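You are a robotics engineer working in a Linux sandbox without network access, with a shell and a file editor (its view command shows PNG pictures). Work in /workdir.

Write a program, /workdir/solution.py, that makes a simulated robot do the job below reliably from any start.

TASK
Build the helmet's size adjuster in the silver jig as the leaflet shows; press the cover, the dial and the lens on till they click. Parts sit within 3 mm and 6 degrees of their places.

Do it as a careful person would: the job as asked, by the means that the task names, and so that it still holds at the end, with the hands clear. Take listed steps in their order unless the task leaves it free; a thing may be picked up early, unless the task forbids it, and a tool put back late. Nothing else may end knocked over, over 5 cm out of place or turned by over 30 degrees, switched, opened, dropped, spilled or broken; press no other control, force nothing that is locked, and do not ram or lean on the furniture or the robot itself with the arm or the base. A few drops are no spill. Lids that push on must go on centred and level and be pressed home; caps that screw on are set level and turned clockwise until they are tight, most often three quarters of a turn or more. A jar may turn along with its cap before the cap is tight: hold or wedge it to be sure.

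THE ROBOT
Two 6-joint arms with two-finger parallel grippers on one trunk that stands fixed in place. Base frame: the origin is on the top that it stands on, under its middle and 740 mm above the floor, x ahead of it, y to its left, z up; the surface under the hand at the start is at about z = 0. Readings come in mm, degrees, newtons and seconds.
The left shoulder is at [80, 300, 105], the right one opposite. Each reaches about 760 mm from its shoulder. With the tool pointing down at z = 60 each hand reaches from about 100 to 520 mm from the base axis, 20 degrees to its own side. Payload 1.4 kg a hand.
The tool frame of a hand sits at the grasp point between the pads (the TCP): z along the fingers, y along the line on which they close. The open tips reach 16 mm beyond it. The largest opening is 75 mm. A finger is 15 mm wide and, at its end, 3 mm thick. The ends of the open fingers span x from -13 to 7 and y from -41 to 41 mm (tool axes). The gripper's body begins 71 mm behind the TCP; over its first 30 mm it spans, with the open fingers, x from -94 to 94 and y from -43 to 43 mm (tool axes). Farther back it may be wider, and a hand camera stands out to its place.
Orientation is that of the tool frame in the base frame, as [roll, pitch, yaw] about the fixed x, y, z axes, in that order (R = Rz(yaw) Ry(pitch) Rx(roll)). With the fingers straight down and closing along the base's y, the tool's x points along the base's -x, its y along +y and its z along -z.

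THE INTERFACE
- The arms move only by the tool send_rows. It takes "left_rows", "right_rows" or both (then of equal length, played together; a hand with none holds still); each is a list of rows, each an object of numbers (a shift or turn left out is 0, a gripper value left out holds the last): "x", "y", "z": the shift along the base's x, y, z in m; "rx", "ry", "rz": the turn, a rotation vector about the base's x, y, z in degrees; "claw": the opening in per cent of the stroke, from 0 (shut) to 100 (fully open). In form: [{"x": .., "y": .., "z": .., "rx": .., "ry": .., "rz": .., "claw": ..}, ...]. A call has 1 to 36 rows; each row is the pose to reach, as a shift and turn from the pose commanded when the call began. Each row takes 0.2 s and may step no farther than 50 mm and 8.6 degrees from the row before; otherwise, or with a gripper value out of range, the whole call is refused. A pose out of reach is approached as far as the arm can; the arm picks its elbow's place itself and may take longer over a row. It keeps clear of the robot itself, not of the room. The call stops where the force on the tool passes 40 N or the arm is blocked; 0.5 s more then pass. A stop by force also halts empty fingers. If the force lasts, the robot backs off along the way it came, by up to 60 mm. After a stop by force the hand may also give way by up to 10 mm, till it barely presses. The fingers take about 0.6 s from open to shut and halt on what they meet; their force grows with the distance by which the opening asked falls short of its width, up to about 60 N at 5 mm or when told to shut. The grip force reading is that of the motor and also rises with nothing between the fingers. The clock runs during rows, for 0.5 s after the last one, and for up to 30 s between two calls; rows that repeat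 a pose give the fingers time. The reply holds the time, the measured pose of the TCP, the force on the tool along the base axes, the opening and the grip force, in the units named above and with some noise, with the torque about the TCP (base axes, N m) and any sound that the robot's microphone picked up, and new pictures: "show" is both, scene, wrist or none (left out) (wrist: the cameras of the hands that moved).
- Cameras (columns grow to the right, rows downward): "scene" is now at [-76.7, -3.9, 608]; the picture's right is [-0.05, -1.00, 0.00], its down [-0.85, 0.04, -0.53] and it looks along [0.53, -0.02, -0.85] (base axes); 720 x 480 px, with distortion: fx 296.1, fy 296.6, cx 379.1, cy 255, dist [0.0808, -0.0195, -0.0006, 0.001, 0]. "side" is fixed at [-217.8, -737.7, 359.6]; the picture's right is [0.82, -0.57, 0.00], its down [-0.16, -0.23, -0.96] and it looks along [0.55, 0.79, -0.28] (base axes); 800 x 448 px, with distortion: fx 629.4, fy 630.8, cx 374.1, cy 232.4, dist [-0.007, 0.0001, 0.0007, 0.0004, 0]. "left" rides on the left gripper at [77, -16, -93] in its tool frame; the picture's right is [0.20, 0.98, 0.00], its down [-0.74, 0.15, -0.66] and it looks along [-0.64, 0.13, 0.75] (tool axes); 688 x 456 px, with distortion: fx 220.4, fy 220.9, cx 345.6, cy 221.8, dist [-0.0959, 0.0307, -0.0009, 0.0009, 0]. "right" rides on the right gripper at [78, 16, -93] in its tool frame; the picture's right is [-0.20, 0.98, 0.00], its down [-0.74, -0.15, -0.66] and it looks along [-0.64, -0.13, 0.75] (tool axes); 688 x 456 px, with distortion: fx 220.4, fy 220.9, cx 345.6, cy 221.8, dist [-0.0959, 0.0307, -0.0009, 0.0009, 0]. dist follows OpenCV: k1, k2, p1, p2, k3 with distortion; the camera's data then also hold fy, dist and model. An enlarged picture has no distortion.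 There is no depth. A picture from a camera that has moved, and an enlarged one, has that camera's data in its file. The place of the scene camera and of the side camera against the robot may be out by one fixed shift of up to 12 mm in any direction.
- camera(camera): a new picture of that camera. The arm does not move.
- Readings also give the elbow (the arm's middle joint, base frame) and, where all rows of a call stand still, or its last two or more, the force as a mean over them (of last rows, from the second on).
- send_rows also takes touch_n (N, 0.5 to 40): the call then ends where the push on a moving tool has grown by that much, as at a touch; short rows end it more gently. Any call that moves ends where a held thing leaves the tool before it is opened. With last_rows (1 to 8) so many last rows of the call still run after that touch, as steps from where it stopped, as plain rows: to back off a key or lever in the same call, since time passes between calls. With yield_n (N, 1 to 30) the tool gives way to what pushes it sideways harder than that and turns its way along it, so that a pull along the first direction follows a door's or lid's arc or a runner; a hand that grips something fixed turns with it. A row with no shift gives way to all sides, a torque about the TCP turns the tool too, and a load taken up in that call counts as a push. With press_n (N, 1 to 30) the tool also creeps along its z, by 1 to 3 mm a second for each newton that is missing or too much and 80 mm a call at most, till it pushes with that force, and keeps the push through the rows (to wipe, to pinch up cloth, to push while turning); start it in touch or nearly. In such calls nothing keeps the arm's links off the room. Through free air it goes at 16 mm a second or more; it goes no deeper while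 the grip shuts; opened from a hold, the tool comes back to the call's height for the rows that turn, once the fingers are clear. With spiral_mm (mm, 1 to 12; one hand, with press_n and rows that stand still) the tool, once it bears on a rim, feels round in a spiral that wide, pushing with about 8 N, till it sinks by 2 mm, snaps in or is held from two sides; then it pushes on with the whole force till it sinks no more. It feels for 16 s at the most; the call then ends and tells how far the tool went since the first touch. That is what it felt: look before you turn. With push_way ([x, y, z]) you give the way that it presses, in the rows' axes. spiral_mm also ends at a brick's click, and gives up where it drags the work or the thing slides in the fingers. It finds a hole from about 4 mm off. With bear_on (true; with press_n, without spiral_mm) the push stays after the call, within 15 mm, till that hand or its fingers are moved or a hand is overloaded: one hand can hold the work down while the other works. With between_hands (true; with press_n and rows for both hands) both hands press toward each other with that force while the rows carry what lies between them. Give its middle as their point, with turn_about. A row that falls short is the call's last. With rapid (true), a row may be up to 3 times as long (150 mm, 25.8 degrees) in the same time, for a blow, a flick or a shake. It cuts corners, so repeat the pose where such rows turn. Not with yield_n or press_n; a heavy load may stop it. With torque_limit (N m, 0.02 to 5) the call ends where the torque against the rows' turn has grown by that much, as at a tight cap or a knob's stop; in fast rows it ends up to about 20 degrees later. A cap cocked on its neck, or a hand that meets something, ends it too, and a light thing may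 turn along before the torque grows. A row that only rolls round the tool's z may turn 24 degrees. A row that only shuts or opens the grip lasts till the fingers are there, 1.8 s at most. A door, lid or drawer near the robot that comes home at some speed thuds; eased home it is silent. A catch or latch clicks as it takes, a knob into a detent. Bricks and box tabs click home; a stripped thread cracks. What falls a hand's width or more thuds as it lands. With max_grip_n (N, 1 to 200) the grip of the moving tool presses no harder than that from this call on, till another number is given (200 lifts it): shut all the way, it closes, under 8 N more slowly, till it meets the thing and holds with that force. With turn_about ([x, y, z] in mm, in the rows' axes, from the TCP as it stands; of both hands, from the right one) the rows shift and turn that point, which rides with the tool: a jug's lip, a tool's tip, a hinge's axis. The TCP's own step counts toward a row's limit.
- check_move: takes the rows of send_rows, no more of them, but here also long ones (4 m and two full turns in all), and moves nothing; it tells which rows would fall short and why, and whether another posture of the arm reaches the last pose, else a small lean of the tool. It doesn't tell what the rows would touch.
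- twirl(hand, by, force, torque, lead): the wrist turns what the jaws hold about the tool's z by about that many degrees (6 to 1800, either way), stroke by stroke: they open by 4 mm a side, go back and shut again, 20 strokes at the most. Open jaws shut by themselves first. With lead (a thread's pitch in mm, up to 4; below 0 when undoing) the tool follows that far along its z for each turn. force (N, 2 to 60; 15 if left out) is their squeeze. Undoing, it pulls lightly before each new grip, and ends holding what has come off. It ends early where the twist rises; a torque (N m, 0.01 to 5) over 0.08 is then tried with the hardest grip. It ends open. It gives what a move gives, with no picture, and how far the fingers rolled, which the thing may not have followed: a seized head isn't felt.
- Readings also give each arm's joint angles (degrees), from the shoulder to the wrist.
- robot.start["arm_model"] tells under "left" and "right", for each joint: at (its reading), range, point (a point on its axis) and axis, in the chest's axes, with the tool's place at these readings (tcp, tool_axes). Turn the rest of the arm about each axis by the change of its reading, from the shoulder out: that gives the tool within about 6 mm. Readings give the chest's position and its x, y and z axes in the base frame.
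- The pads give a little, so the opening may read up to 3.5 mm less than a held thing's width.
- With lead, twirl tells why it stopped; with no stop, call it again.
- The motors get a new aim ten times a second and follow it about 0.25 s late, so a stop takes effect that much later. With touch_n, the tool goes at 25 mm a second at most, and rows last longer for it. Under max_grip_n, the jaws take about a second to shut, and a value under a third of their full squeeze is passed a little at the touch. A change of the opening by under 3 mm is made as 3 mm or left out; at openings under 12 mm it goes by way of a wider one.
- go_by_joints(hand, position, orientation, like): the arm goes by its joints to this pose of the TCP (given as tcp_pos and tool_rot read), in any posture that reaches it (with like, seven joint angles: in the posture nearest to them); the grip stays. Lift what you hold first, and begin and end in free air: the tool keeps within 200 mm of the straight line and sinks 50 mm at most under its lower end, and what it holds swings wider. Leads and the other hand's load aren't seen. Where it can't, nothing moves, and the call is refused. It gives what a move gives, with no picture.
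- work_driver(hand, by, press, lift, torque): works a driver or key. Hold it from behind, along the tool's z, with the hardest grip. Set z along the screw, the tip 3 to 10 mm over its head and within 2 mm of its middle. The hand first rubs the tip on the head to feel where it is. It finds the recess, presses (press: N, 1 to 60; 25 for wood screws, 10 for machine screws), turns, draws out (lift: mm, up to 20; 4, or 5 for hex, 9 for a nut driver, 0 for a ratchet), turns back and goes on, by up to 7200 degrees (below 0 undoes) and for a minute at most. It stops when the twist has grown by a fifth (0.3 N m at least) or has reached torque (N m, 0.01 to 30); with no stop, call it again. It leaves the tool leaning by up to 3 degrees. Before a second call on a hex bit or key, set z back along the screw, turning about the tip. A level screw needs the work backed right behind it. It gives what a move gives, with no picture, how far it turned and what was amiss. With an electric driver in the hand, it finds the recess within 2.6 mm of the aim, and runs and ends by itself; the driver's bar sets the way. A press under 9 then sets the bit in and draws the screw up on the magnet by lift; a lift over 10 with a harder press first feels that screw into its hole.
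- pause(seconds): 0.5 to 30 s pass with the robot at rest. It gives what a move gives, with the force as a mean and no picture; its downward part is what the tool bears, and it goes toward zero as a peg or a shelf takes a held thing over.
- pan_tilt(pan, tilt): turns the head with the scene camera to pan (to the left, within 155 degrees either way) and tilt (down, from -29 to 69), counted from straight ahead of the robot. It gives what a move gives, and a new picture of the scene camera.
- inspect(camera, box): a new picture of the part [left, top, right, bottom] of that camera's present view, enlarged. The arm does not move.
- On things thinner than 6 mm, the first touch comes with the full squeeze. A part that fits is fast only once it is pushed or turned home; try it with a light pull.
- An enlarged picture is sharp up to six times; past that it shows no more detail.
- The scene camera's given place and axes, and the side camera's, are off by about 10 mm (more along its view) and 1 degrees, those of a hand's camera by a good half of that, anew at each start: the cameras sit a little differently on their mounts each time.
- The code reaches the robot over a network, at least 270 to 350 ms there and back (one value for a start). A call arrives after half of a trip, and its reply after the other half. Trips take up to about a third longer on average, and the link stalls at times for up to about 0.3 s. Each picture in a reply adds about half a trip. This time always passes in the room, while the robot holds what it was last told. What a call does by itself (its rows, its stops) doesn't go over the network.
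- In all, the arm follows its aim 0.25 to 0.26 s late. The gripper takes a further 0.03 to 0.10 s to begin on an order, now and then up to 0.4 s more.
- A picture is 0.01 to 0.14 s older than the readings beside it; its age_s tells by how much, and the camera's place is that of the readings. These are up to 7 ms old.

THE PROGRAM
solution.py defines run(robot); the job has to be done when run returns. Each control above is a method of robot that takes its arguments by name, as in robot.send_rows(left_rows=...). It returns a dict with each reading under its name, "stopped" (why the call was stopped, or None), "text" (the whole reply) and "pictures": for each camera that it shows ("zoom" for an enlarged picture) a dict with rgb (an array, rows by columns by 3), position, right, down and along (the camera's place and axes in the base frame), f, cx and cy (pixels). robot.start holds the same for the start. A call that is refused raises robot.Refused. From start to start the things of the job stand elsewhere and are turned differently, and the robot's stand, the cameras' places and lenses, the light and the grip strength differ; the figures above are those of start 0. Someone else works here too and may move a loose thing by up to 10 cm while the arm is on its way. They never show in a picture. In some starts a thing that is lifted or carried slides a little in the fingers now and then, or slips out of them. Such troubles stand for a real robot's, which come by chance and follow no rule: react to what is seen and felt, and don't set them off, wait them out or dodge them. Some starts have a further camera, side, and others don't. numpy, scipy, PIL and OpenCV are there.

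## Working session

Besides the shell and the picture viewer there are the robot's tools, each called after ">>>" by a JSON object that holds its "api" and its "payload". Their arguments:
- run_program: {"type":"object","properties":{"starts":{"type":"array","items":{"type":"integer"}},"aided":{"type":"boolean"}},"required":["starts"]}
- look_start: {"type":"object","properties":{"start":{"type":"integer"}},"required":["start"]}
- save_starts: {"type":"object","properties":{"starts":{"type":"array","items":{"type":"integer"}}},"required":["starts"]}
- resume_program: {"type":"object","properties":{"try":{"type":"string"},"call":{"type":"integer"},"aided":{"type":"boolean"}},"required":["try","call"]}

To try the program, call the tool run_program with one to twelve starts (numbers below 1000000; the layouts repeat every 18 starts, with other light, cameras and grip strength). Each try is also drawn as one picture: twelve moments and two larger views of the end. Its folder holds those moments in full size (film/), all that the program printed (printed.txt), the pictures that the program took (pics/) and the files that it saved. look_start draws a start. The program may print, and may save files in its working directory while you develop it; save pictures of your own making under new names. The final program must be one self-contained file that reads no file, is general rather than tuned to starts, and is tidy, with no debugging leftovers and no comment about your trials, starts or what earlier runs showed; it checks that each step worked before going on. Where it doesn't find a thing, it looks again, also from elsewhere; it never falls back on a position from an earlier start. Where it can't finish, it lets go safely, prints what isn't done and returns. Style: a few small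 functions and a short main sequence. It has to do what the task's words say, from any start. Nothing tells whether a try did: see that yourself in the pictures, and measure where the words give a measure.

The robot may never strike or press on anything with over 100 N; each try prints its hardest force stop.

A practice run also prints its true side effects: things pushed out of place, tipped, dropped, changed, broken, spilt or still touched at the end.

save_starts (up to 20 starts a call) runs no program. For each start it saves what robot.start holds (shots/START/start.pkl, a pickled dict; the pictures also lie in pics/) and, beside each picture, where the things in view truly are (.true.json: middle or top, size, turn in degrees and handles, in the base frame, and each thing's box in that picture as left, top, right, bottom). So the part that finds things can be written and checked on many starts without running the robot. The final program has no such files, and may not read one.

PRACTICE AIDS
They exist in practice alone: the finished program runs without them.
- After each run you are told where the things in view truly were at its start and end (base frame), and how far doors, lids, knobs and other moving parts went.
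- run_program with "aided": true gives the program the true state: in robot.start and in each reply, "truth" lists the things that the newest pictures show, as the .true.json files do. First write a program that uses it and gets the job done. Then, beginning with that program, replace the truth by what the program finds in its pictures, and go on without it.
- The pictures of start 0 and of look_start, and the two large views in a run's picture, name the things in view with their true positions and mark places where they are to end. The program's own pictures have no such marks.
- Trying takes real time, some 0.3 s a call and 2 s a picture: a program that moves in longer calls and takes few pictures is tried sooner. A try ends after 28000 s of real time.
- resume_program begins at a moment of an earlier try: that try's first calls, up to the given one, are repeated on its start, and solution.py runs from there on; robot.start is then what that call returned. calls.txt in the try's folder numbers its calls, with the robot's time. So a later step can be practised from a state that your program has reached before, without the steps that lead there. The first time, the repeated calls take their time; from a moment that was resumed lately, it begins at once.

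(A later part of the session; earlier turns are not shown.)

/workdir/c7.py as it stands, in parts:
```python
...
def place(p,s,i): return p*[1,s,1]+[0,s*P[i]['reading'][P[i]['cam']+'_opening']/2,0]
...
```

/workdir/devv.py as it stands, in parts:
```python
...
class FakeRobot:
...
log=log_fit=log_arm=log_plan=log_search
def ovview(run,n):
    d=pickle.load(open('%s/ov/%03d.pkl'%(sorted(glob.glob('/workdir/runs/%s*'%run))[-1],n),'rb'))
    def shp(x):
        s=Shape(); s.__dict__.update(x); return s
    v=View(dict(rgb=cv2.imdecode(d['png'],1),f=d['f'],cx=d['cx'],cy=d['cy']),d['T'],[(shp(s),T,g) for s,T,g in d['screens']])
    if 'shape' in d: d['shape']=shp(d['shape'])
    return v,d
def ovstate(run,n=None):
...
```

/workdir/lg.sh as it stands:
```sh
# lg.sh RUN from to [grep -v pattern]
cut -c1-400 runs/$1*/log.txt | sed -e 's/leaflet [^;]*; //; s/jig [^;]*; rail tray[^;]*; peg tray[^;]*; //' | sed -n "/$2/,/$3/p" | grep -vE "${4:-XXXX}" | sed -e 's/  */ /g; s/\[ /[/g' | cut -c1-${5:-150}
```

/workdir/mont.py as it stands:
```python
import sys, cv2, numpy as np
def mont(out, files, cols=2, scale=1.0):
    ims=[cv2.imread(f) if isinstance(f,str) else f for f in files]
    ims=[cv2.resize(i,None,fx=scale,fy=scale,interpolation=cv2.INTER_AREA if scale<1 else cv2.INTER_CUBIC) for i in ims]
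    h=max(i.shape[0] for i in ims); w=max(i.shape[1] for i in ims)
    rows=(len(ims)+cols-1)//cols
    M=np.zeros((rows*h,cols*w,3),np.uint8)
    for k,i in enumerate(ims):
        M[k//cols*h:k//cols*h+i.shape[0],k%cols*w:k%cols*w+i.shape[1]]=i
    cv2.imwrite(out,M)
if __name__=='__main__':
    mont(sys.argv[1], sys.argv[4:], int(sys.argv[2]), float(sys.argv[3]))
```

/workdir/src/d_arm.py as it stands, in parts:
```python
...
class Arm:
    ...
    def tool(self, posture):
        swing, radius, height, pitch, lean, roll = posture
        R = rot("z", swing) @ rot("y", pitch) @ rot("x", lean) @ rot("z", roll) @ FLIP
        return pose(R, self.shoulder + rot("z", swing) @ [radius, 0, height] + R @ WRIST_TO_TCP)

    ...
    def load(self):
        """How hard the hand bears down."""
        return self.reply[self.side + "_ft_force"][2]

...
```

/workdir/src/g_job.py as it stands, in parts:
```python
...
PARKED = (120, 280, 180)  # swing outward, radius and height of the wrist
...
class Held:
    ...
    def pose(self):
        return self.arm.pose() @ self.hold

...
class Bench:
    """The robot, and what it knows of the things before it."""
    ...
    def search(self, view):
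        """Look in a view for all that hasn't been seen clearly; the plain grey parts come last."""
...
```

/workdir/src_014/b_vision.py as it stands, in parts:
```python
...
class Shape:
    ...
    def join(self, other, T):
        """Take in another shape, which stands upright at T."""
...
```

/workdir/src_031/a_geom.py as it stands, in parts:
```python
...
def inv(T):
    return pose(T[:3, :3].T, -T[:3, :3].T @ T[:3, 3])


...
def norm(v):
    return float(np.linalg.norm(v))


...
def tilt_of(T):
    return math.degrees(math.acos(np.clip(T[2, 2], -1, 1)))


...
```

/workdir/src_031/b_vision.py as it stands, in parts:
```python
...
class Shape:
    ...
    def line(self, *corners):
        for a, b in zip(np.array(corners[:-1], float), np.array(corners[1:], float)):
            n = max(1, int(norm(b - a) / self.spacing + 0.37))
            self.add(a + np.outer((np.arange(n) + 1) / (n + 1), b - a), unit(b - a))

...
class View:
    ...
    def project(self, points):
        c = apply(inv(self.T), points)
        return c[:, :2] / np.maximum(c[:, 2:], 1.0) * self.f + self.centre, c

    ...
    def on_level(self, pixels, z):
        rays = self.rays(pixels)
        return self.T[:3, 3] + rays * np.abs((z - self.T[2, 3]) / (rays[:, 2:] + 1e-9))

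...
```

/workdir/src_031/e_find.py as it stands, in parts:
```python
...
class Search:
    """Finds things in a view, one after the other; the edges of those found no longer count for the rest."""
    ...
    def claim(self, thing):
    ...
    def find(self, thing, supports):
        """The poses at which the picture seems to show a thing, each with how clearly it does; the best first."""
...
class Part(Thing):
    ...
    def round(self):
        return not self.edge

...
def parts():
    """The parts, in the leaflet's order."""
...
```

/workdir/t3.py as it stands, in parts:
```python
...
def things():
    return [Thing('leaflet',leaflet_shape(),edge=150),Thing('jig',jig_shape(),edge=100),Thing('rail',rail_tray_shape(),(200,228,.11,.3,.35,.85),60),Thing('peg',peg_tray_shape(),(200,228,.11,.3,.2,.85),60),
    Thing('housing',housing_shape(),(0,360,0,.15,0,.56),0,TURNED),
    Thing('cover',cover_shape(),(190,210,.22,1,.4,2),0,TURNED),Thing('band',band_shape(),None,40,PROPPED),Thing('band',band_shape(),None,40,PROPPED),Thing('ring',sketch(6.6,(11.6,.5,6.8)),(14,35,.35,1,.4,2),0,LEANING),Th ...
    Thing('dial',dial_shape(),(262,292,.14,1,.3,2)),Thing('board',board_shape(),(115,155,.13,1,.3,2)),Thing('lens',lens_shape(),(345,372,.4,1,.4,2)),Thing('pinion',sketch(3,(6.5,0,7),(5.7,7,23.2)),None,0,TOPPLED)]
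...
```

View /workdir/runs/032_start1012/film.png

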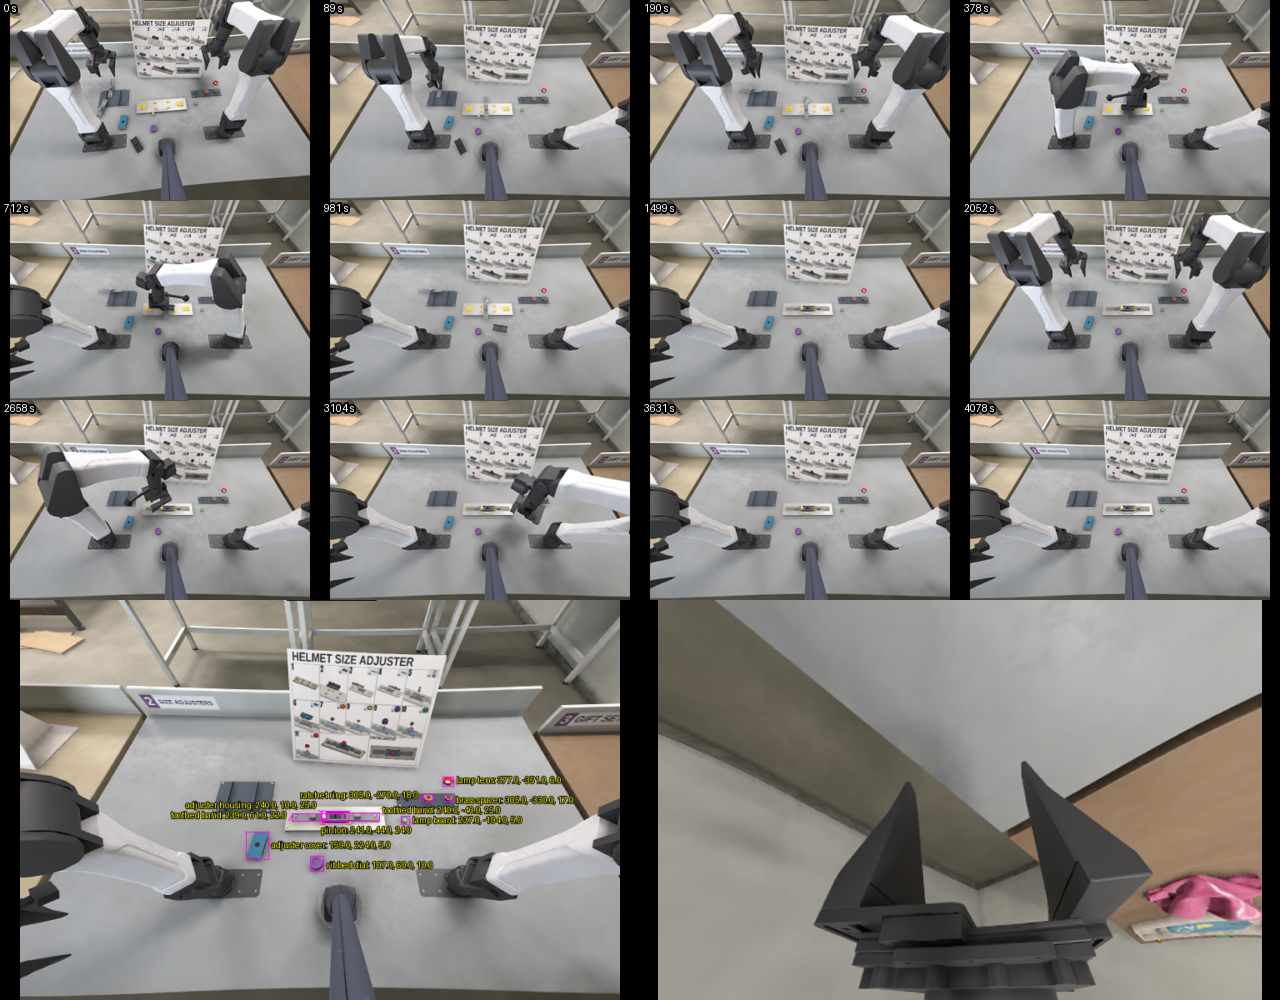

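```bash
cd /workdir && grep -n "==\|TROUBLE\|SHUFFLE\|search" runs/032_start1012/log.txt | cut -c1-420 | sed -e 's/leaflet [^;]*; //; s/jig [^;]*; rail tray[^;]*; peg tray[^;]*; //' | cut -c1-220 | head -40; bash lg.sh 032_start1012 "== pinion" "xxxx" "go room|snapshot|CHECK" 170 | head -50
```

```text
4:  #1 search housing 2.6 (35,147,1 t0); left band 2.2 (233,352,8 t6); right band 2.1 (400,315,4 t4); pinion 1.2 (190,60,-0 t0); cover 5.2 (160,225,-1 t0); ratchet ring 3.4 (305,-270,14 t2); spacer 2.5 (307,-331,12 t0); 
16:SHUFFLE left band [249.7  19.4  14.5] 3
26:SHUFFLE right band [369.3 377.4  14.5] 91
39:SHUFFLE pinion [279.2  10.6  14.5] -60
43:SHUFFLED
45:  #14 search housing 2.6 (36,147,1 t0); left band 1.8 (372,374,7 t6); right band 0.0; pinion 1.7 (289,11,-1 t0); cover 5.2 (160,225,-1 t0); ratchet ring 3.2 (305,-270,14 t2); spacer 2.5 (306,-331,13 t2); dial 5.6 (107
49:  #15 search housing 2.6 (36,147,1 t0); left band 1.8 (372,374,7 t6); right band 0.0; pinion 1.7 (289,11,-1 t0); cover 5.2 (160,225,-1 t0); ratchet ring 3.2 (305,-270,14 t2); spacer 2.5 (306,-331,13 t2); dial 5.6 (107
50:== housing
218:TROUBLE the housing won't go in
225:  #73 search housing 3.6 (127,-27,0 t0); left band 1.9 (372,373,8 t6); right band 0.0; pinion 1.2 (225,21,21 t102); cover 5.2 (160,225,-1 t0); ratchet ring 3.3 (305,-270,14 t2); spacer 2.2 (306,-331,13 t2); dial 5.5 
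230:TROUBLE the pinion isn't where it seemed to be
233:  #75 search housing 3.5 (127,-27,0 t0); left band 1.8 (372,373,8 t6); right band 0.0; pinion 1.1 (296,12,9 t102); cover 5.2 (160,225,-1 t0); ratchet ring 3.4 (305,-270,14 t2); spacer 2.5 (307,-331,12 t0); dial 5.6 (
366:TROUBLE the housing won't go in
373:  #129 search housing 2.9 (123,-57,0 t0); left band 2.5 (251,22,12 t1); right band 1.9 (373,374,7 t6); pinion 0.4 (54,-11,-4 t99); cover 5.2 (160,225,-1 t0); ratchet ring 3.4 (305,-270,15 t2); spacer 2.5 (307,-331,12
412:== left band
441:== right band
480:== pinion
483:  #174 search pinion 0.0; cover 5.2 (160,225,-1 t0); ratchet ring 3.4 (305,-270,14 t2); spacer 2.5 (307,-331,12 t0); dial 5.6 (107,60,1 t0); lamp board 6.2 (237,-194,-0 t0); lens 5.5 (378,-352,-1 t0)
487:  #175 search pinion 0.0; cover 5.2 (160,225,-1 t0); ratchet ring 3.4 (305,-270,14 t2); spacer 2.5 (307,-331,12 t0); dial 5.6 (107,60,1 t0); lamp board 6.2 (237,-194,-0 t0); lens 5.5 (378,-352,-1 t0)
541:TROUBLE the pinion isn't to be seen
544:  #195 search pinion 0.0; cover 5.2 (160,225,-1 t0); ratchet ring 3.4 (305,-270,14 t2); spacer 2.5 (307,-331,12 t0); dial 5.6 (107,60,1 t0); lamp board 6.3 (237,-194,-0 t0); lens 5.7 (378,-352,-1 t0)
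548:  #196 search pinion 0.0; cover 5.2 (160,225,-1 t0); ratchet ring 3.4 (305,-270,14 t2); spacer 2.5 (307,-331,12 t0); dial 5.6 (107,60,1 t0); lamp board 6.3 (237,-194,-0 t0); lens 5.7 (378,-352,-1 t0)
603:TROUBLE the pinion isn't to be seen
606:  #217 search pinion 0.0; cover 5.2 (160,225,-1 t0); ratchet ring 3.2 (305,-269,15 t3); spacer 2.5 (307,-331,12 t0); dial 5.6 (107,60,1 t0); lamp board 6.4 (237,-194,-0 t0); lens 5.6 (378,-351,-1 t0)
610:  #218 search pinion 0.0; cover 5.2 (160,225,-1 t0); ratchet ring 3.2 (305,-269,15 t3); spacer 2.5 (307,-331,12 t0); dial 5.6 (107,60,1 t0); lamp board 6.4 (237,-194,-0 t0); lens 5.6 (378,-351,-1 t0)
663:TROUBLE the pinion isn't to be seen
666:  #237 search pinion 0.0; cover 5.2 (160,225,-1 t0); ratchet ring 3.4 (305,-270,14 t2); spacer 2.5 (307,-331,12 t4); dial 5.5 (107,60,1 t0); lamp board 6.2 (237,-194,-0 t0); lens 5.6 (378,-352,-1 t0)
670:  #238 search pinion 0.4 (123,-314,7 t92); cover 5.2 (160,225,-1 t0); ratchet ring 3.4 (305,-270,14 t2); spacer 2.5 (307,-331,12 t4); dial 5.5 (107,60,1 t0); lamp board 6.2 (237,-194,-0 t0); lens 5.6 (378,-352,-1 t0)
710:TROUBLE the pinion isn't to be seen
713:  #259 search pinion 0.0; cover 5.2 (160,225,-1 t0); ratchet ring 3.3 (305,-269,15 t3); spacer 2.5 (307,-331,12 t4); dial 5.6 (107,60,1 t0); lamp board 6.1 (237,-194,0 t0); lens 5.7 (378,-351,-1 t0)
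717:  #260 search pinion 0.0; cover 5.2 (160,225,-1 t0); ratchet ring 3.3 (305,-269,15 t3); spacer 2.5 (307,-331,12 t4); dial 5.6 (107,60,1 t0); lamp board 6.1 (237,-194,0 t0); lens 5.7 (378,-351,-1 t0)
755:TROUBLE the pinion isn't to be seen
758:  #279 search pinion 0.0; cover 5.2 (160,225,-1 t0); ratchet ring 3.4 (305,-270,14 t2); spacer 2.5 (307,-331,12 t0); dial 5.6 (107,60,1 t0); lamp board 6.1 (237,-194,-0 t0); lens 5.5 (378,-351,-1 t0)
762:  #280 search pinion 0.0; cover 5.2 (160,225,-1 t0); ratchet ring 3.4 (305,-270,14 t2); spacer 2.5 (307,-331,12 t0); dial 5.6 (107,60,1 t0); lamp board 6.1 (237,-194,-0 t0); lens 5.5 (378,-351,-1 t0)
800:TROUBLE the pinion isn't to be seen
803:  #299 search pinion 0.0; cover 5.2 (160,225,-1 t0); ratchet ring 3.3 (305,-270,14 t2); spacer 2.5 (307,-331,12 t4); dial 5.5 (107,60,1 t0); lamp board 6.2 (237,-194,-0 t0); lens 5.5 (378,-352,-1 t0)
807:  #300 search pinion 0.4 (122,309,9 t90); cover 5.2 (160,225,-1 t0); ratchet ring 3.3 (305,-270,14 t2); spacer 2.5 (307,-331,12 t4); dial 5.5 (107,60,1 t0); lamp board 6.2 (237,-194,-0 t0); lens 5.5 (378,-352,-1 t0)
844:TROUBLE the pinion isn't to be seen
847:  #318 search pinion 0.0; cover 5.1 (160,225,-1 t0); ratchet ring 3.6 (305,-270,14 t2); spacer 2.3 (306,-331,13 t2); dial 5.6 (107,60,1 t0); lamp board 6.3 (237,-194,-0 t0); lens 5.5 (378,-351,-1 t0)
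851:  #319 search pinion 0.4 (123,-314,6 t91); cover 5.1 (160,225,-1 t0); ratchet ring 3.6 (305,-270,14 t2); spacer 2.3 (306,-331,13 t2); dial 5.6 (107,60,1 t0); lamp board 6.3 (237,-194,-0 t0); lens 5.5 (378,-351,-1 t0)
== pinion
 stand 0.91 [-0.9 -9.1 2.7 0.1 -0.7 0.1]
 #174 search pinion 0.0; cover 5.2 (160,225,-1 t0); ratchet ring 3.4 (305,-270,14 t2); spacer 2.5 (307,-331,12 t0); dial 5.6 (107,60,1 t0); lamp board 6.2 (237,-194,-0 t0
 stand 0.91 [-0.9 -9.2 2.8 0.2 -0.6 0.1]
 #175 search pinion 0.0; cover 5.2 (160,225,-1 t0); ratchet ring 3.4 (305,-270,14 t2); spacer 2.5 (307,-331,12 t0); dial 5.6 (107,60,1 t0); lamp board 6.2 (237,-194,-0 t0
 #176 scout pinion 0.0 None
 #177 pinion rough 0.14 [-28.8 41.1 10.5 -4.7 -12.5 -167.3] at [25.3 29.8 5.8] tilt 97
 #178 scout pinion 0.0 None
 #179 scout pinion 0.5 (array([-28.0, -101.6, 9.1]), 93)
 #180 scout pinion 0.0 None
 #181 scout pinion 0.0 None
 #182 scout pinion 0.0 None
 #183 scout pinion 0.7 (array([490.3, 160.4, 8.6]), 92)
 #184 pinion rough 0.50 [-2.1 -42.5 5.8 -4.8 -21.9 -164.7] at [488.2 117.9 14.9] tilt 98
 #185 scout pinion 0.0 None
 #186 scout pinion 0.0 None
 #187 scout pinion 0.0 None
 #188 scout pinion 0.0 None
 #189 scout pinion 0.4 (array([63.6, -349.6, 9.4]), 100)
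 #190 scout pinion 0.4 (array([60.9, 339.3, 15.8]), 102)
 #191 scout pinion 0.0 None
 #192 scout pinion 0.0 None
 #193 scout pinion 0.0 None
 #194 scout pinion 0.4 (array([280.2, 195.4, 7.2]), 98)
TROUBLE the pinion isn't to be seen
 stand 0.91 [-0.9 -9.1 2.7 0.1 -0.7 0.1]
 #195 search pinion 0.0; cover 5.2 (160,225,-1 t0); ratchet ring 3.4 (305,-270,14 t2); spacer 2.5 (307,-331,12 t0); dial 5.6 (107,60,1 t0); lamp board 6.3 (237,-194,-0 t0
 stand 0.91 [-0.9 -9.2 2.8 0.2 -0.6 0.1]
 #196 search pinion 0.0; cover 5.2 (160,225,-1 t0); ratchet ring 3.4 (305,-270,14 t2); spacer 2.5 (307,-331,12 t0); dial 5.6 (107,60,1 t0); lamp board 6.3 (237,-194,-0 t0
 #197 scout pinion 0.0 None
 #198 pinion rough 0.17 [-37.8 40.8 -0.1 -10.4 -12.1 -163.5] at [16.3 29.4 -4.8] tilt 102
 #199 scout pinion 0.5 (array([-18.6, 74.6, 6.6]), 91)
 #200 scout pinion 0.4 (array([-17.0, -69.8, 6.9]), 90)
 #201 scout pinion 0.0 None
 #202 scout pinion 0.0 None
 #203 scout pinion 0.4 (array([103.6, -222.4, 9.9]), 104)
 #204 scout pinion 0.6 (array([468.1, 165.4, 8.7]), 95)
 #205 pinion rough 0.43 [-32.2 -0.3 36.9 -14.4 2.7 9.3] at [435.9 165.2 45.5] tilt 98
 #206 scout pinion 0.0 None
 #207 scout pinion 0.7 (array([149.8, 69.6, 13.6]), 99)
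 #208 pinion rough 0.33 [-27.4 9.8 -4.9 11.6 3.2 -9.8] at [122.5 79.5 7.8] tilt 96
 #209 scout pinion 0.0 None
 #210 scout pinion 0.0 None
 #211 scout pinion 0.0 None
 #212 scout pinion 0.4 (array([60.9, 356.9, 16.5]), 101)
 #213 scout pinion 0.0 None
 #214 scout pinion 0.0 None
 #215 scout pinion 0.0 None
 #216 scout pinion 0.0 None
TROUBLE the pinion isn't to be seen
```

```bash
cd /workdir && python - <<'E'
import pickle,cv2,numpy as np
ims=[]
for n in (14,73,129,174):
    d=pickle.load(open('runs/032_start1012/ov/%03d.pkl'%n,'rb'))
    im=cv2.imdecode(d['png'],1)[:,:,::-1]
    T=d['T']; c=np.linalg.inv(T)@np.array([245,10,10,1.]); u,v=c[:2]/c[2]*d['f']+[d['cx'],d['cy']]
    u,v=int(u),int(v)
    ims.append(cv2.resize(im[v-130:v+130,u-260:u+260],None,fx=1.4,fy=1.4,interpolation=cv2.INTER_CUBIC))
cv2.imwrite('v/a.png',np.vstack([np.hstack(ims[:2]),np.hstack(ims[2:])]))
E
```

```text
(no output)
```

View /workdir/v/a.png

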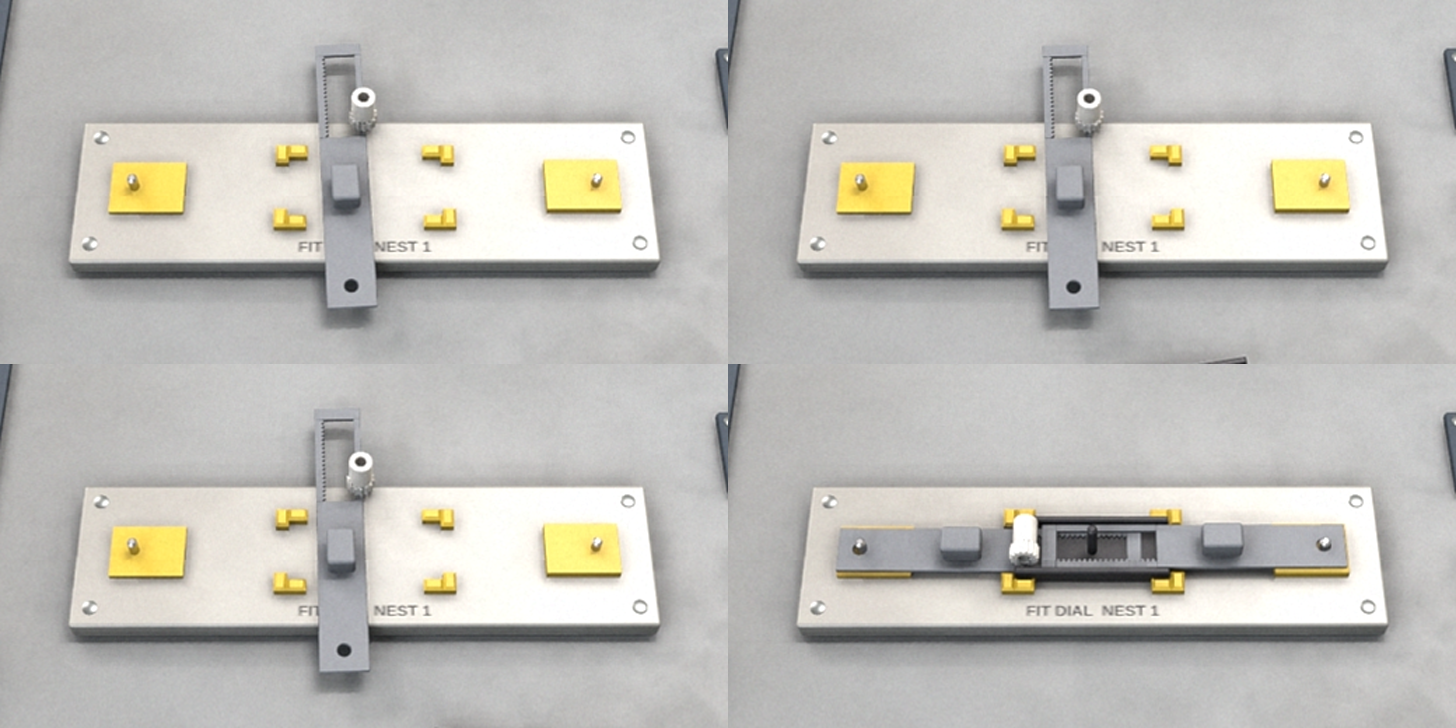

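```bash
cd /workdir && cat devv.py | head -80; cat t4.py; cat par.sh
```

```text
import pickle,sys,time,inspect,glob,json,os
for _f in sorted(glob.glob('/workdir/src/[a-g]_*.py')): exec(compile(open(_f).read(),_f,'exec'))
from mont import mont
np.set_printoptions(precision=2, suppress=True, linewidth=200)
def campose(p):
    R=np.c_[p['right'], p['down'], p['along']]
    return pose(Rotation.from_matrix(R).as_matrix(), p['position'])
def readpose(r, side):
    return pose(Rotation.from_euler("xyz", r[side + "_tool_rot"], degrees=True).as_matrix(), r[side + "_tcp_pos"])
def undist(p,f=None):
    if 'dist' not in p: return p
    K=np.array([[p['f'],0,p['cx']],[0,p['fy'],p['cy']],[0,0,1]])
    K2=K.copy(); K2[1,1]=K2[0,0]
    return dict(p,rgb=cv2.undistort(p['rgb'],K,np.array(p['dist']),None,K2))
def draw(view, items, scale=1, crop=None, gain=1, text=''):
    im=cv2.resize(np.clip(view.rgb[:,:,::-1].astype(np.float32)*gain,0,255).astype(np.uint8),None,fx=scale,fy=scale,interpolation=cv2.INTER_CUBIC)
    allp=[]
    for shape,T in items:
        p,t=view.visible(shape,T)
        if len(p)==0: continue
        px=view.project(apply(T,p))[0]
        best=view.match(apply(T,p),t@T[:3,:3].T,1.0)[3]
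        allp.append(px)
        for u,b in zip(px,best):
            c=tuple(int(round(x)) for x in (u+.5)*scale-.5)
            cv2.circle(im,c,1 if scale>=1 else 0,(0,255,0) if b>.4 else (0,0,255),-1)
    if crop and allp:
        a=np.vstack(allp)*scale; lo=np.maximum(a.min(0)-crop,0).astype(int); hi=(a.max(0)+crop).astype(int)
        im=im[lo[1]:hi[1],lo[0]:hi[0]].copy()
    if text: cv2.putText(im,text,(5,20),0,.6,(0,255,255),2)
    return im
def flat_dims(fn):
    d={}
    for k,p in inspect.signature(fn).parameters.items():
        if isinstance(p.default,tuple):
            for i,v in enumerate(p.default): d['%s.%d'%(k,i)]=v
        else: d[k]=p.default
    return d
def builder_of(fn):
    def b(d):
        kw={}
        for k,v in d.items():
            if '.' in k: kw[k.split('.')[0]]=kw.get(k.split('.')[0],())+(v,)
            else: kw[k]=v
        return fn(**kw)
    return b
def bundle(fn, free, views, poses, doubt, spreads=(3,2,1.5,1.5,1,1,1,1), pd=1.0, priors=None, d=None):
    """views[i] (a view or list) sees shape at poses[i]; refines dims."""
    builder=builder_of(fn); d=dict(flat_dims(fn),**(d or {})); d0=dict(d); poses=list(poses); priors=list(poses) if priors is None else priors; n=len(free)
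    for sp in spreads:
      for it in range(2):
        s=builder(d); alt=[]
        for k in free:
            e=dict(d); e[k]+=1e-3; alt.append(builder(e))
        N=n+6*len(views); H=np.zeros((N,N)); b=np.zeros(N); sh=[]
        for j,k in enumerate(free): H[j,j]+=1/pd**2; b[j]+=(d0[k]-d[k])/pd**2
        for i,(vs,T) in enumerate(zip(views,poses)):
          sl=slice(n+6*i,n+6*i+6); S=np.diag(1/np.square(doubt,dtype=float)); H[sl,sl]+=S; b[sl]+=S@gap(T,priors[i])
          for v in (vs if isinstance(vs,list) else [vs]):
            eye=apply(inv(T),v.T[:3,3]); P,Tn=s.outline(eye)
            keep=np.flatnonzero(v.contains(v.project(apply(T,P))[0]))
            for o,pl,g in [(s,T,-.08)]+v.screens:
                keep=keep[~o.hides(apply(inv(pl)@T,P[keep]),apply(inv(pl),v.T[:3,3]),g)]
            if len(keep)<5: sh.append(0); continue
            arms=P[keep]@T[:3,:3].T
            off,w,slope,best=v.match(arms+T[:3,3],Tn[keep]@T[:3,:3].T,sp); w=w/sp**2
            J=np.zeros((len(keep),n+6))
            for j,a in enumerate(alt):
                Q=a.outline(eye)[0]
                if Q.shape==P.shape: J[:,j]=(((Q-P)[keep]/1e-3@T[:3,:3].T)*slope).sum(1)
            J[:,n:]=np.c_[slope,np.radians(np.cross(arms,slope))]
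            ix=np.r_[np.arange(n),np.arange(n+6*i,n+6*i+6)]
            H[np.ix_(ix,ix)]+=J.T@(J*w[:,None]); b[ix]+=J.T@(w*off); sh.append(best.mean())
        x=np.linalg.solve(H,b)
        for j,k in enumerate(free): d[k]+=x[j]
        poses=[moved(T,x[n+6*i:n+6*i+6]) for i,T in enumerate(poses)]
    sd=np.sqrt(np.diag(np.linalg.inv(H)))
    print('  '.join('%s=%.2f(%.2f)'%(k,d[k],sd[j]) for j,k in enumerate(free))); print('share',np.array(sh))
    return d,poses
def load(run):
# offline survey -> worlds/k.pkl
from devv import *
os.makedirs('worlds',exist_ok=True)
def log_search(*a): pass
class B(Bench):
    def __init__(s,k):
        r=FakeRobot(k); r.pan_tilt=lambda **kw:None; Bench.__init__(s,r); s.k=k; s.tags=list('psps'); s.n=0
        s.scene.panorama=lambda: pano(k,s.tags.pop(0))
    def park(s,arm,place=None):
        arm.reply=fakearm(s.k,arm.side,s.tags[0]).reply
        if len(s.tags)==2: raise StopIteration
for k in map(int,sys.argv[1:]):
    b=B(k); out=[str(k)]; t0=time.time()
    try: b.survey(b.things)
    except StopIteration: out.append('UNCLEAR')
    for th in b.things[1:]:
        out.append('%s %.1f'%(th.name.split()[-1][:3],th.clarity))
        tt=[t for t in truths(k) if t['name']==th.name.split()[-1] and t['name']!='leaflet']
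        if tt and th.pose is not None:
            c=apply(th.pose,(th.shape.corners().min(0)+th.shape.corners().max(0))/2)
            t=min(tt,key=lambda t:norm(c-t['centre'])); e=norm((c-t['centre'])[:2]); dz=c[2]-t['centre'][2]; dt=tilt_of(th.pose)-t['tilt']
            if e>5 or abs(dz)>4 or abs(dt)>5: out.append('[e%.0f z%.0f t%.0f/%d]'%(e,dz,tilt_of(th.pose),t['tilt']))
    pickle.dump({t.name:t.pose for t in b.things},open('worlds/%d.pkl'%k,'wb')); print(*out,'v%d %.0fs'%(4-len(b.tags),time.time()-t0),flush=True)
export OMP_NUM_THREADS=1 OPENBLAS_NUM_THREADS=1; (python "$@" 0 1 2 3 4 5 6 7 8 > v/o1 2>&1 & python "$@" 9 10 11 12 13 14 15 16 17 > v/o2 2>&1; wait); cat v/o1 v/o2
```

```bash
cd /workdir && sed -n 80,200p devv.py
```

```text
def load(run):
    return pickle.load(open(sorted(glob.glob('/workdir/runs/%s*'%run))[-1]+'/pics.pkl','rb'))
def view_of(p):
    v=View(p,p['T'])
    if 'tool' in p: v.screens=[(finger_shape(p['opening']),p['tool'],.7)]
    return v
def rectify(v, T, xr, yr, s, z=0, gain=1):
    K = np.array([[v.f,0,v.centre[0]],[0,v.f,v.centre[1]],[0,0,1]])
    M = (inv(v.T) @ T)[:3]
    A = np.array([[1/s,0,xr[0]],[0,-1/s,yr[1]],[0,0,z],[0,0,1]])
    im = cv2.warpPerspective(np.clip(v.rgb[:,:,::-1]*float(gain),0,255).astype(np.uint8), K@M@A, (int((xr[1]-xr[0])*s), int((yr[1]-yr[0])*s)), flags=cv2.INTER_CUBIC|cv2.WARP_INVERSE_MAP)
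    for x in range(int(xr[0]//10*10), int(xr[1])+1, 10):
        u=int((x-xr[0])*s); cv2.putText(im,str(x),(u-8,12),0,.35,(0,255,255),1)
        for y in range(int(yr[0]//10*10), int(yr[1])+1, 10):
            cv2.circle(im,(u,int((yr[1]-y)*s)),1,(0,0,255),-1)
    for y in range(int(yr[0]//10*10), int(yr[1])+1, 10):
        cv2.putText(im,str(y),(2,int((yr[1]-y)*s)+4),0,.35,(0,255,255),1)
    return im
JIGXY={0:(340,-40),1:(340,10),12:(340,10),15:(340,10),2:(340,60),3:(340,60),5:(340,60),7:(340,60),4:(240,10),10:(240,10),6:(290,110),8:(340,-40),9:(340,-40),17:(340,-40),11:(290,-90),13:(240,-90),14:(340,-140),16:(290,10)}
NAMES={'adjuster housing':'housing','toothed band':'band','pinion':'pinion','ratchet ring':'ring','brass spacer':'spacer','lamp board':'board','adjuster cover':'cover','ribbed dial':'dial','lamp lens':'lens','leaflet':'leaflet'}
def truths(start):
    things={}
    for cam in ('scene','left','right','side'):
        f='/workdir/shots/%d/pics/000_%s.true.json'%(start%18,cam)
        if os.path.exists(f):
            for t in json.load(open(f))['things']: things[(t['name'],tuple(t['centre']))]=dict(t,name=NAMES[t['name']])
    return list(things.values())
def pano(k,tag='p'):
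    p=pickle.load(open('/workdir/panos/%d%s.pkl'%(k,tag),'rb')); p['rgb']=p['rgb'].astype(np.float32)
    return View(p,p['T'])
def tpano(k,tag='p'):
    v=pano(k,tag); v.T=pickle.load(open('/workdir/panos/true.pkl','rb'))[k]; return v

class FakeRobot:
    def __init__(s,k): s.start=pickle.load(open('/workdir/shots/%d/start.pkl'%k,'rb'))
def fakearm(k,side,tag='p'):
    a=Arm(FakeRobot(k),side)
    if tag=='p':
        T=a.tool([110*a.sign,280,200,0,0,0]); a.reply=dict(a.reply); a.reply[side+'_tcp_pos']=T[:3,3]; a.reply[side+'_tool_rot']=Rotation.from_matrix(T[:3,:3]).as_euler('xyz',degrees=True)
    return a
def log_search(*a): pass
log=log_fit=log_arm=log_plan=log_search
def ovview(run,n):
    d=pickle.load(open('%s/ov/%03d.pkl'%(sorted(glob.glob('/workdir/runs/%s*'%run))[-1],n),'rb'))
    def shp(x):
        s=Shape(); s.__dict__.update(x); return s
    v=View(dict(rgb=cv2.imdecode(d['png'],1),f=d['f'],cx=d['cx'],cy=d['cy']),d['T'],[(shp(s),T,g) for s,T,g in d['screens']])
    if 'shape' in d: d['shape']=shp(d['shape'])
    return v,d
def ovstate(run,n=None):
    folder=sorted(glob.glob('/workdir/runs/%s*'%run))[-1]
    f=sorted(glob.glob(folder+'/ov/state*.pkl'))[-1] if n is None else '%s/ov/state%04d.pkl'%(folder,n)
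    st=pickle.load(open(f,'rb')); r=FakeRobot(0); r.start=pickle.load(open(folder+'/ov/start.pkl','rb')); r.pan_tilt=lambda **k:None
    b=Bench(r)
    for t in b.things: t.__dict__.update(st['things'][t.name])
    for a,d in zip(b.arms,st['arms']): a.__dict__.update(d)
    b.__dict__.update(st['bench'])
    return b
```

```bash
cd /workdir && grep -n "snapshot" runs/032_start1012/log.txt | head -3; cat > t50.py <<'E'
from devv import *
import glob
fs=sorted(glob.glob('runs/032_start1012/ov/state*.pkl')); n0=int(fs[0][-8:-4])
b=ovstate('032_start1012',n0)
for n in (14,15,129):
    v,d=ovview('032_start1012',n)
    s=Search(v,[(b.stand.shape,np.eye(4),-20)]); s.verbose=1
    sup=[]
    for t in b.things[:5]:
        s.claim(t)
        if t.name not in('robot','leaflet'): sup.append(t)
    s.claim(b.parts[1])
    print(n, [(round(c,2),T[:3,3]) for c,T in s.find(b.parts[2],sup)])
    if n==14:
        im=np.ascontiguousarray(v.rgb[:,:,::-1]).astype(np.uint8)
        im[s.claimed>0]=im[s.claimed>0]//2
        for e in np.reshape(s.segments,(-1,2,2)):
            a,c=v.on_level(e,5)
            if norm(a-c)>15: cv2.line(im,e[0].astype(int),e[1].astype(int),(0,255,0) if norm(a-c)>40 else (0,0,255),1)
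        u,w=v.project(np.array([[245,10,10.]]))[0][0].astype(int)
        cv2.imwrite('v/a.png',cv2.resize(im[w-150:w+150,u-260:u+260],None,fx=2,fy=2))
E
python t50.py
```

```text
51:  snapshot call 95
226:  snapshot call 375
234:  snapshot call 388
right band [251.41  20.07  11.96] 3 1 0.75 35.0 1.0
right band [252.18  20.15  16.47] 3 5 0.7 28.3 1.0
right band [ 500.77 -188.42    1.98] 80 10 0.42 26.0 1.0
right band [252.24  20.22  22.16] 3 11 0.67 24.1 1.0
right band [ 489.1  -185.92   13.74] 71 15 0.45 25.6 1.0
right band [ 476.22 -183.37   26.36] -118 22 0.43 19.0 1.0
right band [251.35  20.06  12.06] 3 1 0.76 35.0 1.0
right band [ 490.09 -185.96   12.13] -100 10 0.44 24.9 1.0
right band [527.98 -20.83   7.09] -118 7 0.53 19.8 1.0
right band [ 496.18 -186.34    7.05] 86 9 0.41 25.1 1.0
right band [ 471.41 -182.56   13.33] 80 14 0.41 17.9 1.0
right band [519.76 -11.51  19.43] 50 16 0.5 16.9 1.0
14 [(np.float64(2.64), array([251.35,  20.06,  12.06])), (np.float64(1.14), array([ 489.1 , -185.92,   13.74])), (np.float64(1.1), array([ 490.09, -185.96,   12.13])), (np.float64(1.04), array([527.98, -20.83,   7.09])), (np.float64(0.84), array([519.76, -11.51,  19.43])), (np.float64(0.74), array([ 471.41, -182.56,   13.33]))]
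right band [ 499.7  -188.32    3.61] 79 11 0.4 26.5 1.0
right band [532.65 -22.08   2.6 ] -115 7 0.52 21.5 1.0
right band [ 490.33 -186.04   12.42] -100 10 0.44 24.5 1.0
right band [526.36 -16.52  11.24] -123 10 0.5 24.3 1.0
right band [ 488.34 -185.65   15.2 ] 72 15 0.44 25.7 1.0
right band [ 480.16 -182.01   23.08] -110 16 0.43 22.1 1.0
right band [ 493.31 -187.56   10.05] 73 14 0.43 26.2 1.0
right band [521.1  -11.59  18.62] 50 16 0.49 17.9 1.0
right band [520.7  -11.77  19.13] 50 16 0.5 17.8 1.0
right band [524.7  -26.46   8.18] -120 8 0.54 18.3 1.0
right band [ 493.45 -186.96    9.19] -101 10 0.44 24.1 1.0
right band [648.96  66.25  14.06] -104 12 0.47 23.8 1.0
15 [(np.float64(1.22), array([526.36, -16.52,  11.24])), (np.float64(1.14), array([ 488.34, -185.65,   15.2 ])), (np.float64(1.12), array([648.96,  66.25,  14.06])), (np.float64(1.07), array([ 490.33, -186.04,   12.42])), (np.float64(0.99), array([524.7 , -26.46,   8.18])), (np.float64(0.89), array([520.7 , -11.77,  19.13]))]
right band [252.41  22.02  15.9 ] 2 5 0.65 28.5 1.0
right band [251.57  21.98  11.51] 2 1 0.71 34.3 1.0
right band [ 480.81 -185.09   21.68] -117 21 0.44 19.0 1.0
right band [ 489.08 -185.91   13.9 ] 72 15 0.44 25.4 1.0
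right band [251.66  22.03  21.44] 2 8 0.65 25.9 1.0
right band [525.82 -16.53  11.37] -123 11 0.51 24.2 1.0
right band [533.26 -21.71   1.77] -116 7 0.52 20.0 1.0
right band [ 495.22 -186.59    7.08] -96 9 0.42 18.5 1.0
right band [ 489.88 -185.93   12.51] -100 10 0.44 23.8 1.0
right band [251.38  21.98  11.87] 2 1 0.71 34.2 1.0
right band [ 499.13 -187.92    3.9 ] 81 9 0.43 25.8 1.0
right band [527.15 -20.96   8.28] 62 8 0.5 21.2 1.0
129 [(np.float64(2.45), array([251.57,  21.98,  11.51])), (np.float64(1.22), array([525.82, -16.53,  11.37])), (np.float64(1.13), array([ 489.08, -185.91,   13.9 ])), (np.float64(1.06), array([527.15, -20.96,   8.28])), (np.float64(1.05), array([ 489.88, -185.93,   12.51]))]
```

View /workdir/v/a.png

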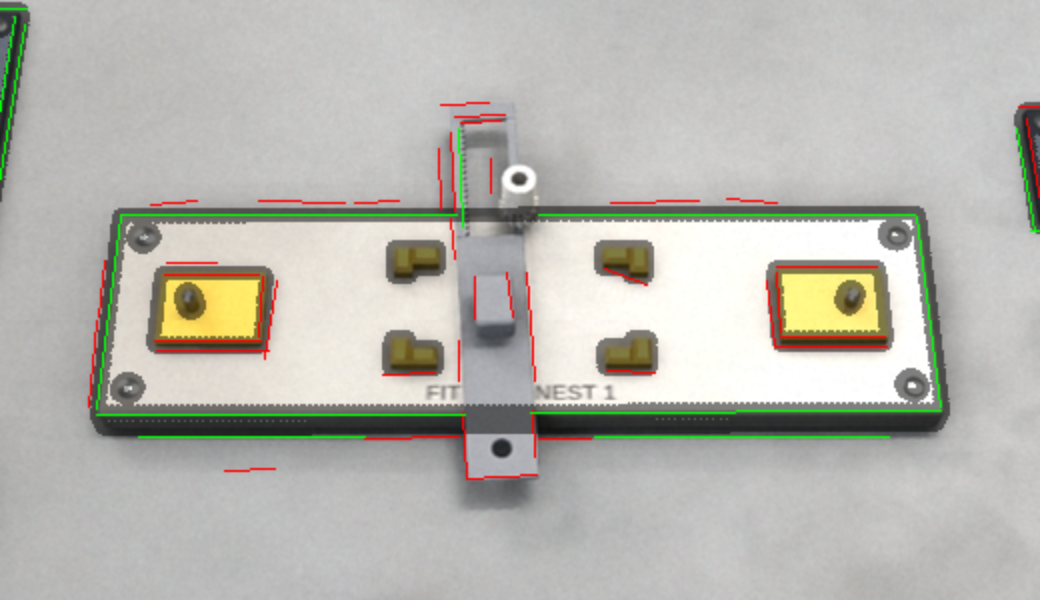

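```bash
cd /workdir && cat > t51.py <<'E'
# replay saved searches with different band edge lengths
from devv import *
import re
def parked(b,place):
    for a in b.arms:
        T=a.tool([place[0]*a.sign,*place[1:],0,0,0]); a.error=np.zeros(6); a.reply=dict(a.reply)
        a.reply[a.side+'_tcp_pos']=T[:3,3]; a.reply[a.side+'_tool_rot']=Rotation.from_matrix(T[:3,:3]).as_euler('xyz',degrees=True)
runs=sorted(glob.glob('runs/032_*'))+sorted(glob.glob('runs/031_*'))
k=int(sys.argv[1])
for f in runs[k::2]:
    L=open(f+'/log.txt').read()
    if 'SHUFFLED' in L: L=L.split('SHUFFLED')[1]
    n=int(re.search(r'#(\d+) search',L).group(1)); run=f.split('/')[1]
    for edge in (40,25):
        r=FakeRobot(0); r.pan_tilt=lambda **k:None; b=Bench(r); parked(b,PARKED)
        b.parts[1].edge=b.parts[2].edge=edge
        v,_=ovview(run,n); t0=time.time(); b.search(v)
        print(run,edge,'%.0fs'%(time.time()-t0),'; '.join('%s %.1f'%(t.name,t.clarity)+(' (%.0f,%.0f,%.0f t%.0f)'%(*t.pose[:3,3],tilt_of(t.pose)) if t.clarity else '') for t in b.parts[1:4]),flush=True)
E
export OMP_NUM_THREADS=1 OPENBLAS_NUM_THREADS=1; (python t51.py 0 > v/o1 2>&1 & python t51.py 1 > v/o2 2>&1; wait); cat v/o1 v/o2
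```

```text
032_start1009 40 14s left band 2.9 (335,250,2 t4); right band 2.5 (434,217,8 t7); pinion 0.6 (187,594,9 t91)
032_start1009 25 17s left band 2.9 (335,250,2 t4); right band 2.5 (434,217,8 t7); pinion 0.6 (187,594,9 t91)
032_start1012 40 13s left band 1.8 (372,374,7 t6); right band 0.0; pinion 1.7 (289,11,-1 t0)
032_start1012 25 17s left band 2.6 (252,20,12 t1); right band 1.8 (372,374,7 t6); pinion 0.0
032_start1014 40 14s left band 1.6 (362,351,12 t7); right band 0.0; pinion 2.1 (212,-30,7 t89)
032_start1014 25 18s left band 1.8 (364,352,12 t7); right band 0.0; pinion 2.1 (212,-30,7 t89)
032_start1017 40 12s left band 2.6 (396,243,10 t1); right band 1.9 (212,-85,6 t6); pinion 1.8 (294,-187,11 t100)
032_start1017 25 14s left band 2.6 (396,243,10 t1); right band 1.9 (213,-85,3 t6); pinion 1.8 (294,-187,11 t100)
032_start1020 40 12s left band 2.8 (230,59,1 t2); right band 1.2 (438,25,7 t6); pinion 1.6 (398,2,-1 t0)
032_start1020 25 14s left band 2.8 (230,59,1 t2); right band 1.2 (435,25,11 t8); pinion 1.6 (398,2,-1 t0)
032_start1022 40 14s left band 2.7 (257,-29,7 t6); right band 1.9 (365,73,12 t1); pinion 1.8 (360,-351,10 t97)
032_start1022 25 18s left band 2.7 (257,-29,7 t6); right band 1.9 (365,73,12 t1); pinion 1.8 (360,-351,10 t97)
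031_start107 40 14s left band 2.4 (225,-46,1 t2); right band 2.1 (202,327,8 t11); pinion 2.1 (348,22,9 t0)
031_start107 25 18s left band 2.4 (225,-46,1 t2); right band 2.1 (202,327,8 t11); pinion 2.1 (348,22,9 t0)
031_start111 40 15s left band 2.4 (212,194,2 t1); right band 2.3 (328,424,2 t2); pinion 2.2 (323,55,9 t0)
031_start111 25 17s left band 2.4 (212,194,2 t1); right band 2.3 (328,424,2 t2); pinion 2.2 (323,55,9 t0)
031_start113 40 13s left band 2.7 (243,82,5 t1); right band 0.9 (467,377,11 t1); pinion 2.5 (411,50,-1 t0)
031_start113 25 15s left band 2.7 (243,82,5 t1); right band 0.9 (467,377,12 t1); pinion 2.5 (411,50,-1 t0)
031_start115 40 13s left band 2.7 (195,301,5 t4); right band 2.0 (389,241,7 t3); pinion 1.9 (336,86,10 t0)
031_start115 25 15s left band 2.7 (195,301,5 t4); right band 2.0 (389,241,7 t3); pinion 1.9 (336,86,10 t0)
031_start117 40 12s left band 2.0 (370,39,14 t11); right band 1.7 (513,246,8 t6); pinion 1.9 (240,-73,-1 t0)
031_start117 25 16s left band 1.9 (369,39,15 t11); right band 1.7 (513,246,8 t6); pinion 1.9 (240,-73,-1 t0)
031_start120 40 13s left band 2.7 (231,-34,5 t2); right band 2.5 (284,300,4 t1); pinion 2.1 (231,-240,-1 t0)
031_start120 25 17s left band 2.7 (231,-34,5 t2); right band 2.5 (285,300,4 t1); pinion 2.1 (231,-240,-1 t0)
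032_start1010 40 14s left band 2.6 (257,-21,0 t3); right band 0.7 (167,404,18 t15); pinion 2.3 (429,9,6 t90)
032_start1010 25 18s left band 2.6 (257,-21,0 t3); right band 0.7 (167,404,18 t15); pinion 2.3 (429,9,6 t90)
032_start1013 40 12s left band 2.3 (236,408,10 t15); right band 2.0 (382,384,13 t1); pinion 1.7 (386,-27,10 t92)
032_start1013 25 15s left band 2.3 (236,408,10 t15); right band 2.0 (383,385,11 t1); pinion 1.7 (386,-27,10 t92)
032_start1016 40 12s left band 2.4 (374,240,11 t2); right band 2.3 (444,259,13 t1); pinion 1.4 (304,-50,9 t0)
032_start1016 25 15s left band 2.4 (374,240,11 t2); right band 2.3 (444,259,13 t1); pinion 1.4 (304,-50,9 t0)
032_start1018 40 15s left band 2.9 (224,2,12 t2); right band 2.9 (224,316,3 t2); pinion 2.3 (324,-309,-1 t0)
032_start1018 25 19s left band 2.9 (224,2,12 t2); right band 3.0 (222,314,6 t1); pinion 2.3 (324,-309,-1 t0)
032_start1021 40 14s left band 2.2 (217,199,8 t5); right band 1.8 (416,228,11 t8); pinion 3.8 (299,-336,5 t0)
032_start1021 25 18s left band 2.2 (217,199,8 t5); right band 1.8 (416,228,11 t8); pinion 3.8 (299,-336,5 t0)
032_start1023 40 14s left band 2.8 (211,77,6 t7); right band 2.3 (252,-25,5 t7); pinion 0.7 (429,-182,10 t92)
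032_start1023 25 18s left band 2.8 (211,77,6 t7); right band 2.3 (252,-25,5 t7); pinion 0.7 (429,-182,10 t92)
031_start109 40 14s left band 3.1 (214,249,2 t2); right band 3.0 (265,403,6 t1); pinion 2.8 (273,-55,-1 t0)
031_start109 25 17s left band 3.1 (214,249,2 t2); right band 3.0 (265,403,6 t1); pinion 2.8 (273,-55,-1 t0)
031_start112 40 15s left band 2.1 (233,353,6 t6); right band 2.0 (398,314,5 t4); pinion 1.5 (191,60,-1 t0)
031_start112 25 19s left band 2.1 (233,353,6 t6); right band 2.0 (398,314,5 t4); pinion 1.5 (191,60,-1 t0)
031_start114 40 14s left band 2.1 (163,165,6 t13); right band 1.1 (399,451,11 t6); pinion 3.1 (416,113,-0 t0)
031_start114 25 16s left band 2.1 (163,165,6 t13); right band 1.1 (399,451,11 t6); pinion 3.1 (416,113,-0 t0)
031_start116 40 12s left band 1.8 (326,340,8 t5); right band 1.8 (497,241,6 t5); pinion 2.2 (222,-211,-0 t0)
031_start116 25 16s left band 1.8 (326,340,8 t5); right band 1.8 (497,241,6 t5); pinion 2.2 (222,-211,-0 t0)
031_start118 40 12s left band 2.5 (185,35,9 t15); right band 1.5 (368,267,10 t1); pinion 2.7 (376,-398,-1 t0)
031_start118 25 17s left band 2.5 (185,35,9 t15); right band 1.5 (368,267,10 t1); pinion 2.7 (376,-398,-1 t0)
031_start121 40 12s left band 2.3 (170,235,1 t3); right band 2.1 (367,290,2 t4); pinion 2.2 (135,-99,-1 t0)
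031_start121 25 16s left band 2.3 (170,235,1 t3); right band 2.1 (368,290,-0 t1); pinion 2.2 (135,-99,-1 t0)
```

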